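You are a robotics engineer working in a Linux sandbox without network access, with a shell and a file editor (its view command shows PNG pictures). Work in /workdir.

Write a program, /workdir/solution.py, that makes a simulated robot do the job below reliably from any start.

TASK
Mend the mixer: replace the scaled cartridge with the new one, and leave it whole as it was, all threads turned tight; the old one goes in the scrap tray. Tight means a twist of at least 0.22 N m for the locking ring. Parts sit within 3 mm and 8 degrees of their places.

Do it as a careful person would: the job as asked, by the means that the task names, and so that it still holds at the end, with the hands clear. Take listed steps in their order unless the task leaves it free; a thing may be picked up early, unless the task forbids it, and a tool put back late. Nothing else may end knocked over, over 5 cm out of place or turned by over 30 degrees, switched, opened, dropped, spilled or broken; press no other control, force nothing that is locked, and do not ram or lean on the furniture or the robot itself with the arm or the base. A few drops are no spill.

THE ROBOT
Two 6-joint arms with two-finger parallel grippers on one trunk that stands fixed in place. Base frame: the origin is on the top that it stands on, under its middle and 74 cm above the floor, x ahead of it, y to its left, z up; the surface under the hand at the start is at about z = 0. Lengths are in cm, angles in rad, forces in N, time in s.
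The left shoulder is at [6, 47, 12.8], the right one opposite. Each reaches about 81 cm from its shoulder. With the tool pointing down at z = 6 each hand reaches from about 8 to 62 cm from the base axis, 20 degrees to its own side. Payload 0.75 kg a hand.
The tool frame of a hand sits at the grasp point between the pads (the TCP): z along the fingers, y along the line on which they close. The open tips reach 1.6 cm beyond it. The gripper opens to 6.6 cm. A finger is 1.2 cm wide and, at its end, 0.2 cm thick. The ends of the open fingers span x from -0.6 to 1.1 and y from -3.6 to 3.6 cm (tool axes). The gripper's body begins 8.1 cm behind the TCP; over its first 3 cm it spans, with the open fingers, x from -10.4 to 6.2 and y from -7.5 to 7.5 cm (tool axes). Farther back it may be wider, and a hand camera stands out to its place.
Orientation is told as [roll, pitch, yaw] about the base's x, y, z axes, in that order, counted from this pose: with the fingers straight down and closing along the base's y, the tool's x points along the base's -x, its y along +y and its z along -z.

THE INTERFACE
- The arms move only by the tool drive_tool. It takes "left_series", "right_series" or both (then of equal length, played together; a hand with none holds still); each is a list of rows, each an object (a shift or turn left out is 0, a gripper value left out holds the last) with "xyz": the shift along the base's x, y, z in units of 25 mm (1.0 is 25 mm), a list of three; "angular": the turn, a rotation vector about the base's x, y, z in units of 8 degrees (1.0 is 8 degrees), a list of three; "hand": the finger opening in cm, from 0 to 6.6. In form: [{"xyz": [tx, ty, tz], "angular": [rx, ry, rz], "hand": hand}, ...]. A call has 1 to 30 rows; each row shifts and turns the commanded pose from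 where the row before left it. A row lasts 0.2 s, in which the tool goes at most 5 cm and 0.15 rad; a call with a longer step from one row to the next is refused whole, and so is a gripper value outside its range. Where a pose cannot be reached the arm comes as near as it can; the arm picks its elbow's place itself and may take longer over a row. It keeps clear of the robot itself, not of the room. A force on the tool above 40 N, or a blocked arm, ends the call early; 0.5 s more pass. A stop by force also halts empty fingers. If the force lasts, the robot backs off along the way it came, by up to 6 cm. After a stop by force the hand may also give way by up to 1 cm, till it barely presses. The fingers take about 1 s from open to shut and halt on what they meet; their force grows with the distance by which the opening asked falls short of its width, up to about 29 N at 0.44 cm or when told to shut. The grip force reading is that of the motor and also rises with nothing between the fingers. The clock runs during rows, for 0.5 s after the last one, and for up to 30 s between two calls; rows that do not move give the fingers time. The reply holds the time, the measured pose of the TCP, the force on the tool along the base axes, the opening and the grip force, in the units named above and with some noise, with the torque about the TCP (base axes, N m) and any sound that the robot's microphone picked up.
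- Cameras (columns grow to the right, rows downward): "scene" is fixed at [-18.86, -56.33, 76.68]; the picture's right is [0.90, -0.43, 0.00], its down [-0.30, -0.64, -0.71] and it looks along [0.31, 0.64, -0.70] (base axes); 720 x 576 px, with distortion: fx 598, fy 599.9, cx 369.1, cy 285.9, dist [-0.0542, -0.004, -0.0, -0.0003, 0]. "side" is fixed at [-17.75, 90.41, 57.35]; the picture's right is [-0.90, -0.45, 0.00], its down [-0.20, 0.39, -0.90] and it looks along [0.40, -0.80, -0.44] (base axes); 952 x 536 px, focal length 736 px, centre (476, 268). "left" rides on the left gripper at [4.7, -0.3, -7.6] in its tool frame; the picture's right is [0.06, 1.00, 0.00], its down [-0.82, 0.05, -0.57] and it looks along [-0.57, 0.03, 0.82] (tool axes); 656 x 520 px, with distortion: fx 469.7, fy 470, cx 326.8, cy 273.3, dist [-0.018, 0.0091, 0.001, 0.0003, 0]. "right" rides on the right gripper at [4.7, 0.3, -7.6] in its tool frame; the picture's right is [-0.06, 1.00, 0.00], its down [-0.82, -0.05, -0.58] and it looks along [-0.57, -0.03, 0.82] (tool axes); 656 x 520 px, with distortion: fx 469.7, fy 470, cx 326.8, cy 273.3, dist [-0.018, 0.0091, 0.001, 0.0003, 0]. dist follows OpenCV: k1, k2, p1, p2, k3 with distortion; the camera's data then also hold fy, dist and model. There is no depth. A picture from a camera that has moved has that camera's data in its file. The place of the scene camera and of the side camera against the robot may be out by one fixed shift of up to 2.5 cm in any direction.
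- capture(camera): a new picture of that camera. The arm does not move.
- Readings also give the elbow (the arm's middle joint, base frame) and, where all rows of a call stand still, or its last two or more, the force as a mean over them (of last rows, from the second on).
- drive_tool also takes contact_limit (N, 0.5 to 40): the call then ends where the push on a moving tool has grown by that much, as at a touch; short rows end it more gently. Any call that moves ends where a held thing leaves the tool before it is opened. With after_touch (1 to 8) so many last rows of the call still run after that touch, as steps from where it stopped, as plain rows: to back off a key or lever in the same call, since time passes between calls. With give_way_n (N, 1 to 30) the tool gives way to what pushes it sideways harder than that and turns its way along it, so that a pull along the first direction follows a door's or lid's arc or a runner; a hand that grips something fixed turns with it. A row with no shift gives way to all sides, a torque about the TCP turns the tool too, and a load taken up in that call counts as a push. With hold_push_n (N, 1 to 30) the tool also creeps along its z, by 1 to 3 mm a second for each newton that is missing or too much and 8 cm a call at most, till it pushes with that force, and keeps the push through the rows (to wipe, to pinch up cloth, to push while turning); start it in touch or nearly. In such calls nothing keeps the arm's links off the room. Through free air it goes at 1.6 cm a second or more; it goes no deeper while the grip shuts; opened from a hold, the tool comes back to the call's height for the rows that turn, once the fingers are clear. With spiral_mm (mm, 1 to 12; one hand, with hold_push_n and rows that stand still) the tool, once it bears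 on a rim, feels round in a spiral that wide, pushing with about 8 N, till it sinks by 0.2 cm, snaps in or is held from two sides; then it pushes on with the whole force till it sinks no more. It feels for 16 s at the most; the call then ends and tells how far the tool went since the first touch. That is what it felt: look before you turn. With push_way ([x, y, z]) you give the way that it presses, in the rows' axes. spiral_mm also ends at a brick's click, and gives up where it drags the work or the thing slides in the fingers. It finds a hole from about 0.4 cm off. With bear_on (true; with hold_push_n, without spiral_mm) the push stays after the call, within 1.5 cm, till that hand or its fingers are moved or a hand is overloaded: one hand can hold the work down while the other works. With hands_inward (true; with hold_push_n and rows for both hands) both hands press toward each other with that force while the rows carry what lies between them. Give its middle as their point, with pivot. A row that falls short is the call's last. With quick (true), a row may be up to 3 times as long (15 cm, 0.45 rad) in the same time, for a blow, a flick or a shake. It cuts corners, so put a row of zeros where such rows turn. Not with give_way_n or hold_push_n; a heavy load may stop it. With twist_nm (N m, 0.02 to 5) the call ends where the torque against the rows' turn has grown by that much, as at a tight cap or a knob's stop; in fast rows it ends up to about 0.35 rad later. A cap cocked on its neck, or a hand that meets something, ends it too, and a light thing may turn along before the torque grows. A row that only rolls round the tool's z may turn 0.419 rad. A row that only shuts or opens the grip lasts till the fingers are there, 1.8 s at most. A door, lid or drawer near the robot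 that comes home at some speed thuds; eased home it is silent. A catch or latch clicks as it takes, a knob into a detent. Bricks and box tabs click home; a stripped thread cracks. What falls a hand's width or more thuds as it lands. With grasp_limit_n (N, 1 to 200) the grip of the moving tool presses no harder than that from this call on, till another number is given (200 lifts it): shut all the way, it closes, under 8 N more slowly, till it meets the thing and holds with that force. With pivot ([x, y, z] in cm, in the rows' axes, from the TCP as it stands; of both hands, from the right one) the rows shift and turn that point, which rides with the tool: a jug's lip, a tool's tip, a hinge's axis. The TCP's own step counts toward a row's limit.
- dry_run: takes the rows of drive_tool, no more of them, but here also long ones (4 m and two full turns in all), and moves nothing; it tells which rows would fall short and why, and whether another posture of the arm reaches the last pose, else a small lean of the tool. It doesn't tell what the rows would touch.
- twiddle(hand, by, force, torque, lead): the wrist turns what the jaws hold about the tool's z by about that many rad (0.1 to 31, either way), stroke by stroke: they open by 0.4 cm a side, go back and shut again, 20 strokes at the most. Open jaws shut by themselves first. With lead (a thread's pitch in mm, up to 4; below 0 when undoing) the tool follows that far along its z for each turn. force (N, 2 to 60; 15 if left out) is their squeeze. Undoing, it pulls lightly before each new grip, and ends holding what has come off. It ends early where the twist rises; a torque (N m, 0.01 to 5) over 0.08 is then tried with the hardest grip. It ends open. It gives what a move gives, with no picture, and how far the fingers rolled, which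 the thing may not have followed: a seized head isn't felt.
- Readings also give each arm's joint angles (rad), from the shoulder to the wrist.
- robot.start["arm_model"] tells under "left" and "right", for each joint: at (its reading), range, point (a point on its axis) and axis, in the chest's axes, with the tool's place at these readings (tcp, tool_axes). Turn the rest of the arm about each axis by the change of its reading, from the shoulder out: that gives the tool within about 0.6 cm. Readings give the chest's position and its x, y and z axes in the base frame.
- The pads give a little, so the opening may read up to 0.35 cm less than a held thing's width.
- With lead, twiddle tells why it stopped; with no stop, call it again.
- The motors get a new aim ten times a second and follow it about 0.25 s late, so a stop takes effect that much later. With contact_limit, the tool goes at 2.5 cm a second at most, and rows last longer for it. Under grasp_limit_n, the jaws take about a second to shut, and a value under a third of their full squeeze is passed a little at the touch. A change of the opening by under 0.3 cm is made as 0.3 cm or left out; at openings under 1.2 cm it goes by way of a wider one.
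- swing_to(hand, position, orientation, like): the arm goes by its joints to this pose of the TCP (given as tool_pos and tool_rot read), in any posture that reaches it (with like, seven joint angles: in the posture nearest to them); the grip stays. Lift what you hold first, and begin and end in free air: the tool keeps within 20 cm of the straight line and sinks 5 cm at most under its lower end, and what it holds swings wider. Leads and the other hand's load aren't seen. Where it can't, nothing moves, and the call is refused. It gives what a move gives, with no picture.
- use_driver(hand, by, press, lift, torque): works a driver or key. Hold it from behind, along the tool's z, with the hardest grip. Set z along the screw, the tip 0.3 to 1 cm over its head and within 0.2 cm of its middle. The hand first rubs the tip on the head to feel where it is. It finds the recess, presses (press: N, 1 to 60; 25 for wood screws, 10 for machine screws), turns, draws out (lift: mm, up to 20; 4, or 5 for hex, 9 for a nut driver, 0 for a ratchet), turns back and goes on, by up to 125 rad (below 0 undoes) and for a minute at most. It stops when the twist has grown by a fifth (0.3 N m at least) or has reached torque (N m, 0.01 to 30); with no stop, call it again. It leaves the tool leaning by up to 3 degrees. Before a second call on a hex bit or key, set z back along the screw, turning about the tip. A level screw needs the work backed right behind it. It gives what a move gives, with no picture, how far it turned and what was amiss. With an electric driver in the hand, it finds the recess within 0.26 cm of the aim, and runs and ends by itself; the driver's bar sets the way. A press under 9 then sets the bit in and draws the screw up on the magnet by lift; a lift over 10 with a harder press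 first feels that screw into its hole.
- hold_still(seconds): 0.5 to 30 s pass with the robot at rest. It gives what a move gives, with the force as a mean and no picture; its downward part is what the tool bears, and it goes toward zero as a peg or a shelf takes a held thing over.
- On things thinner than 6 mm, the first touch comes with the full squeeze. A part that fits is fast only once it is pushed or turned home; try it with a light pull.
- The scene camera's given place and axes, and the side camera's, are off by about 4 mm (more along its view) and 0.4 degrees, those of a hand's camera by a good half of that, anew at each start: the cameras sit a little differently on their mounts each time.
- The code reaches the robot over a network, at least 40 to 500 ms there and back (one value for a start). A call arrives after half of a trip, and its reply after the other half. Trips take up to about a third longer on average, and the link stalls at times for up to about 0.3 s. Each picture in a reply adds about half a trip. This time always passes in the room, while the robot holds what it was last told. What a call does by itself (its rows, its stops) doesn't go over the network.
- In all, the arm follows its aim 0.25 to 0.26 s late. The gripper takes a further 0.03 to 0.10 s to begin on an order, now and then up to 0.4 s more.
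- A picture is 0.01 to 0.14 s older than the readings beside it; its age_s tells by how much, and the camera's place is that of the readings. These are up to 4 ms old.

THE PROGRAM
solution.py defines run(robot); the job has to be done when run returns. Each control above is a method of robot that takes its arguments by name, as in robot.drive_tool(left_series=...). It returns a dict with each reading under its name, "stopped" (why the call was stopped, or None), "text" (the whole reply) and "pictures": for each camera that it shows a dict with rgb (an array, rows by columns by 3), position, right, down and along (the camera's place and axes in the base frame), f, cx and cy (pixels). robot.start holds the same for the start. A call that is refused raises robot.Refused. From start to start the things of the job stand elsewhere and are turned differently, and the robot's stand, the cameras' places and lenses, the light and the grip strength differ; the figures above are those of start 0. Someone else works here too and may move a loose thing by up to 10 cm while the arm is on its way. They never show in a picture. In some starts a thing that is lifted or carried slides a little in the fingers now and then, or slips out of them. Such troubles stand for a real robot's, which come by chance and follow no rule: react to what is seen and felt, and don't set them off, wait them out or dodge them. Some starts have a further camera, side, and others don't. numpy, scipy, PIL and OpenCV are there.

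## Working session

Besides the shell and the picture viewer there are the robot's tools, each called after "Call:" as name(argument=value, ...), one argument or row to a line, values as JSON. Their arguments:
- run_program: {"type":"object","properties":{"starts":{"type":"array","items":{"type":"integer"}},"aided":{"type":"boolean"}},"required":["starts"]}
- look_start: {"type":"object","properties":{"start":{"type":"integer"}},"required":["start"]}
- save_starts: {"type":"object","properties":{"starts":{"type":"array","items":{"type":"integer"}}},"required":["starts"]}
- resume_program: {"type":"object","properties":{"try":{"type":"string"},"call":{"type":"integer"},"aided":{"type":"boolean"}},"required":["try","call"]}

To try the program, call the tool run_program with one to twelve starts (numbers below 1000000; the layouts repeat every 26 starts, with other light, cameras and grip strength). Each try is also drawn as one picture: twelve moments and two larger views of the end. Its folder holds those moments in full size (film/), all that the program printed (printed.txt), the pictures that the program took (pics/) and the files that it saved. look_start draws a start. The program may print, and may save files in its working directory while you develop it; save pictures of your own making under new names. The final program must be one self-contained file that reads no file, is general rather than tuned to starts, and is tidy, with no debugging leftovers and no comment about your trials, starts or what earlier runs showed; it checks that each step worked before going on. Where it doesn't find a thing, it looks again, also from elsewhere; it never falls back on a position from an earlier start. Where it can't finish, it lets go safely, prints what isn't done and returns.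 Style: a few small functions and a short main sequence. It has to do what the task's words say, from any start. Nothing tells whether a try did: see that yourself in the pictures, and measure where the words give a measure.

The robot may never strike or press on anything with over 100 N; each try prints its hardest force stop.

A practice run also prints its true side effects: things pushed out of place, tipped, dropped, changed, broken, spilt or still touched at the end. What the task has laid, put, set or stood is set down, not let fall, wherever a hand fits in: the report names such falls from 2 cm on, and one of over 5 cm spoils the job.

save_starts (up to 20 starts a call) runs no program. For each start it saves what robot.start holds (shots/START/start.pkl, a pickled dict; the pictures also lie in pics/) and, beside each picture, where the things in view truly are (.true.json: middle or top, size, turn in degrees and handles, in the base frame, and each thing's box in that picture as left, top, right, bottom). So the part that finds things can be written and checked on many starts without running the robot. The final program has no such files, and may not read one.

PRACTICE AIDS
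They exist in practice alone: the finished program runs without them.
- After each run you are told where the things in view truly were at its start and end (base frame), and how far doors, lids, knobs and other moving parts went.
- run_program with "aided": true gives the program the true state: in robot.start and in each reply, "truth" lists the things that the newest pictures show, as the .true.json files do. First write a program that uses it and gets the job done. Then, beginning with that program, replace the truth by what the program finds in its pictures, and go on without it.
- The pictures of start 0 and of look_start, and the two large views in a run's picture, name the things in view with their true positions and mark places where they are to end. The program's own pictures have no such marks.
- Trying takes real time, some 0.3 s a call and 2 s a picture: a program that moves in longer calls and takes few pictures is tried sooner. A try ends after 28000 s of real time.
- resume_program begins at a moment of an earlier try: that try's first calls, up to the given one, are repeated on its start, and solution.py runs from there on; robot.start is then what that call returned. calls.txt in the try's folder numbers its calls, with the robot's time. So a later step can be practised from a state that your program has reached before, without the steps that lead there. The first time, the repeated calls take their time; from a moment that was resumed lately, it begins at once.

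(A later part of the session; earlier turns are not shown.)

View /workdir/out/a.png

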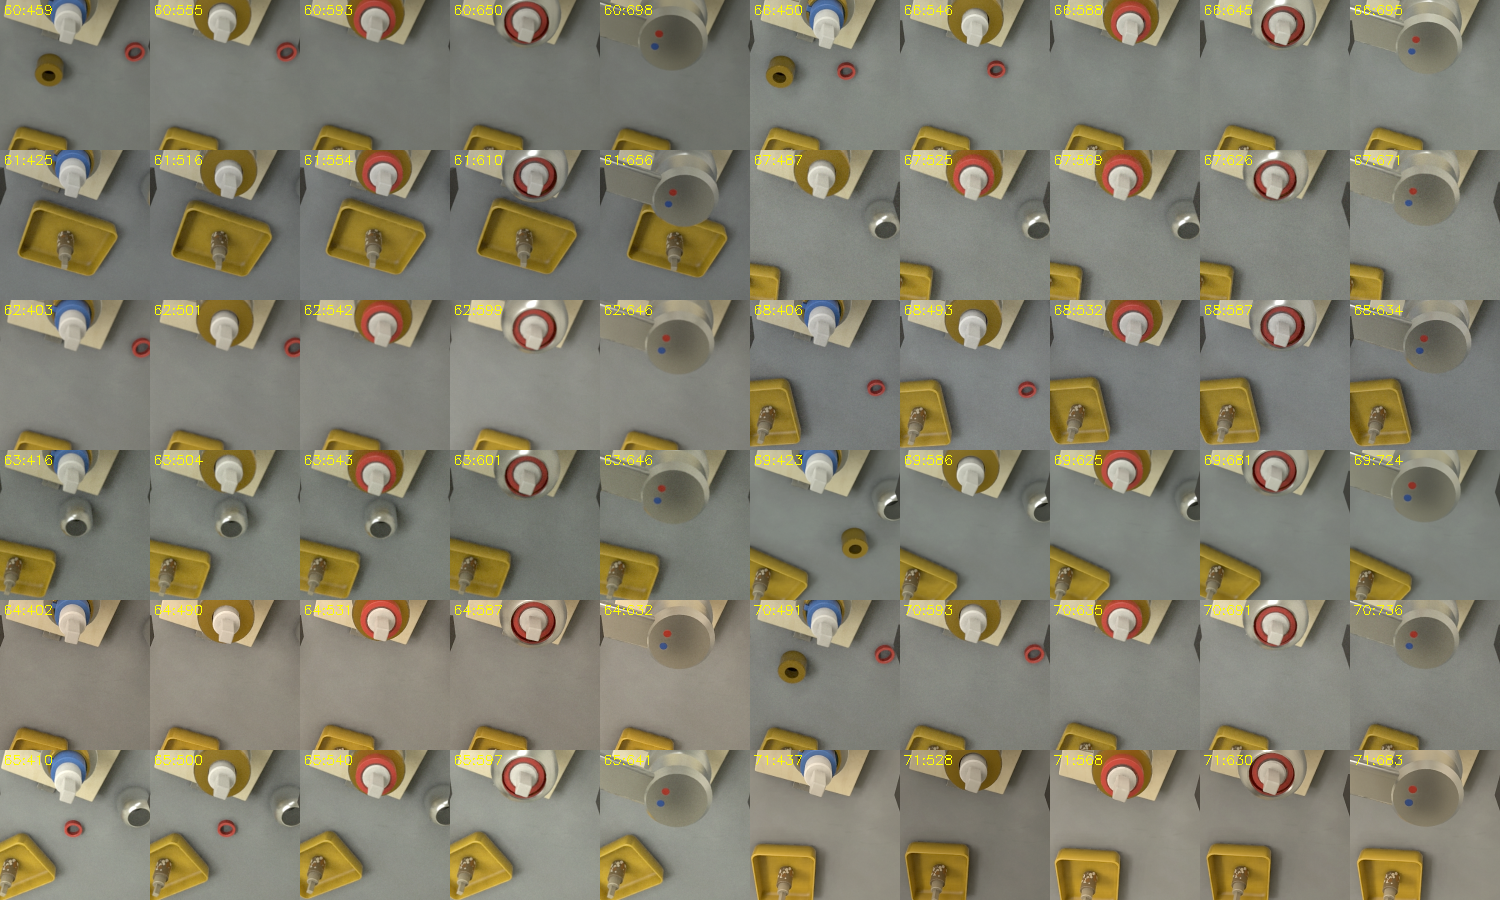

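View /workdir/runs/053_start68/film.png

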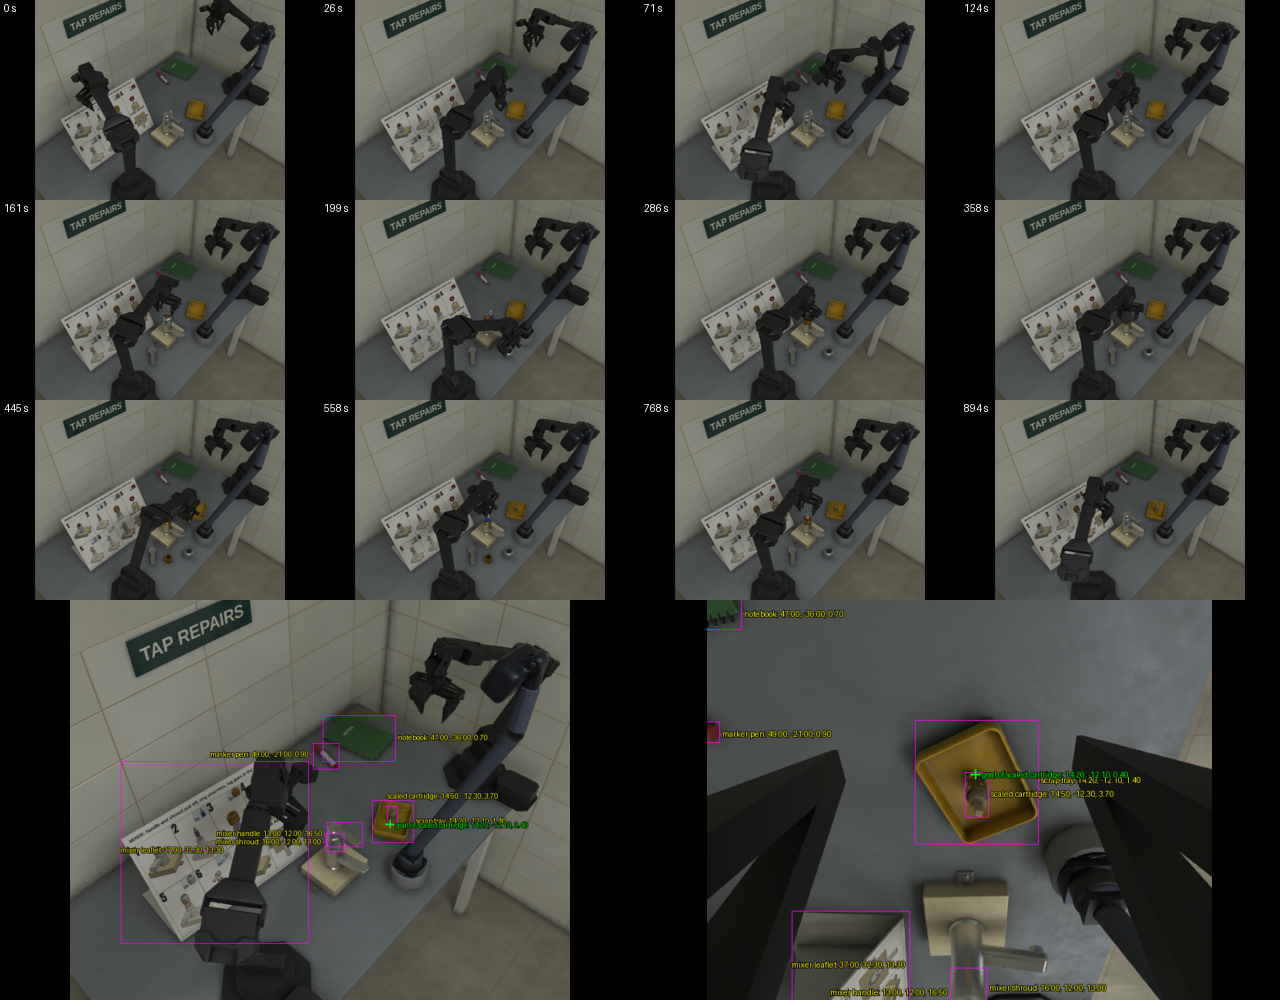

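```bash
cd /workdir && head -5 runs/053_start67/calls.txt | cut -c1-250; python3 - <<'E'
import glob,json,cv2,numpy as np
d='runs/053_start67'
fs=[f for f in sorted(glob.glob(d+'/pics/*_left.png')) if 385<=int(f.split('/')[-1][:3])<=575]
print([f.split('/')[-1][:3] for f in fs])
ims=[]
for f in fs:
    im=cv2.imread(f); im=np.clip((im/255.)**.7*280,0,255).astype(np.uint8)
    im=cv2.resize(im,(296,235),interpolation=cv2.INTER_AREA); cv2.putText(im,f.split('/')[-1][:3],(3,16),0,.55,(0,255,255),1); ims.append(im)
while len(ims)%5: ims.append(np.zeros_like(ims[0]))
cv2.imwrite('out/b.png',np.vstack([np.hstack(ims[i:i+5]) for i in range(0,len(ims),5)]))
E
for d in runs/053*; do echo $d $(grep -ciE "thud|crack|stopped" $d/calls.txt); done
```

```text
1 2.0 s swing_to
2 3.5 s swing_to
3 7.3 s drive_tool
4 7.8 s capture
5 13.1 s drive_tool
['395', '397', '399', '406', '412', '487', '489', '491', '496', '503', '525', '527', '533', '544', '569', '571', '573']
runs/053_start60 0
runs/053_start61 0
runs/053_start62 0
runs/053_start63 0
runs/053_start64 0
runs/053_start65 0
runs/053_start66 0
runs/053_start67 0
runs/053_start68 0
runs/053_start69 0
runs/053_start70 0
runs/053_start71 0
```

View /workdir/out/b.png

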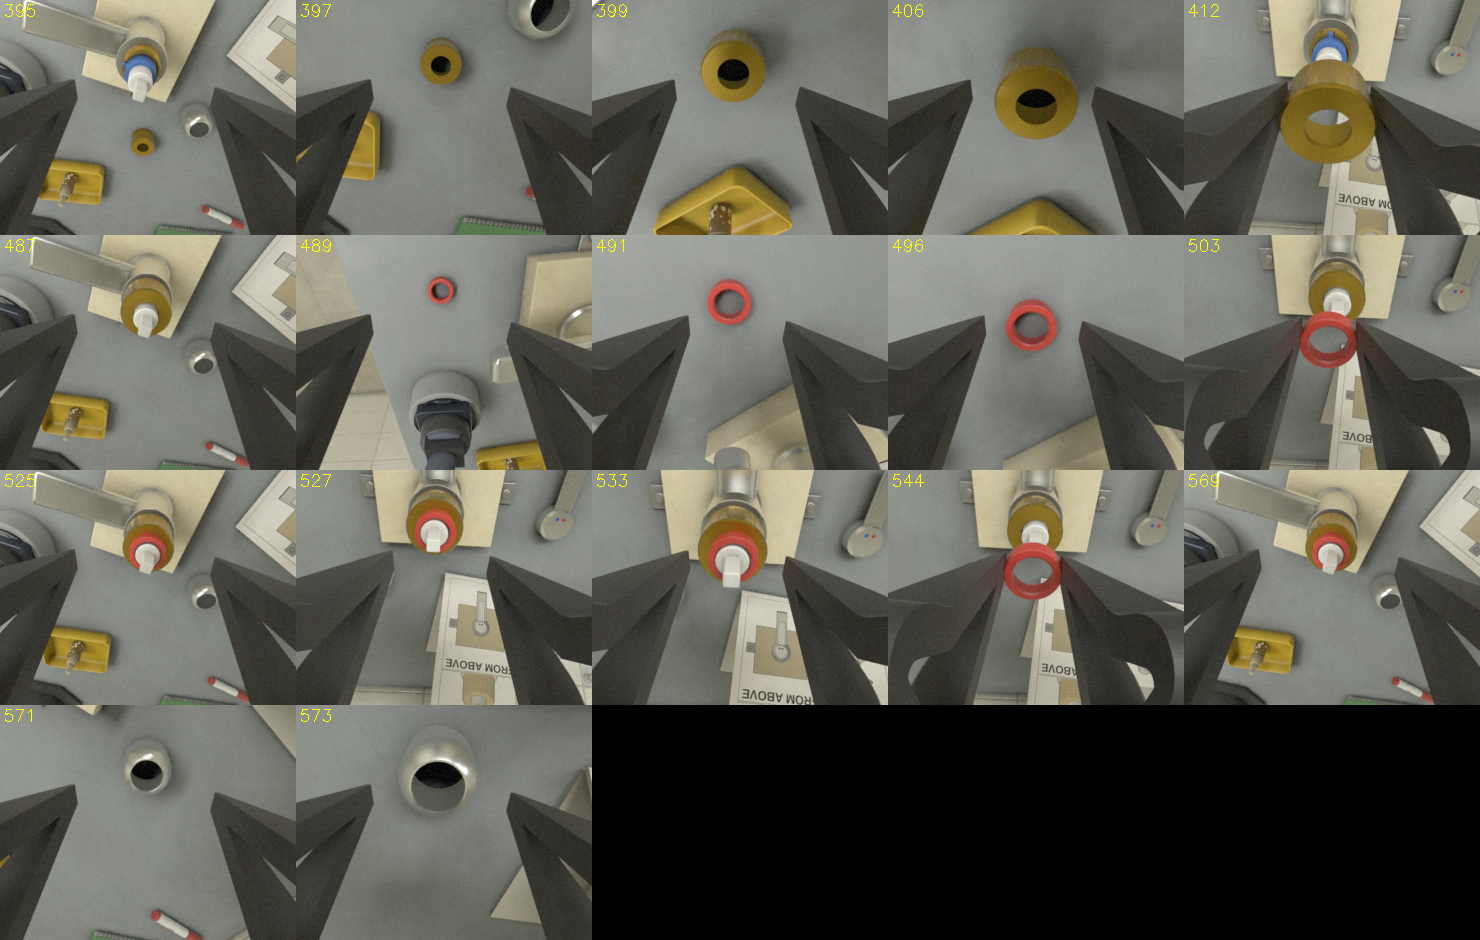

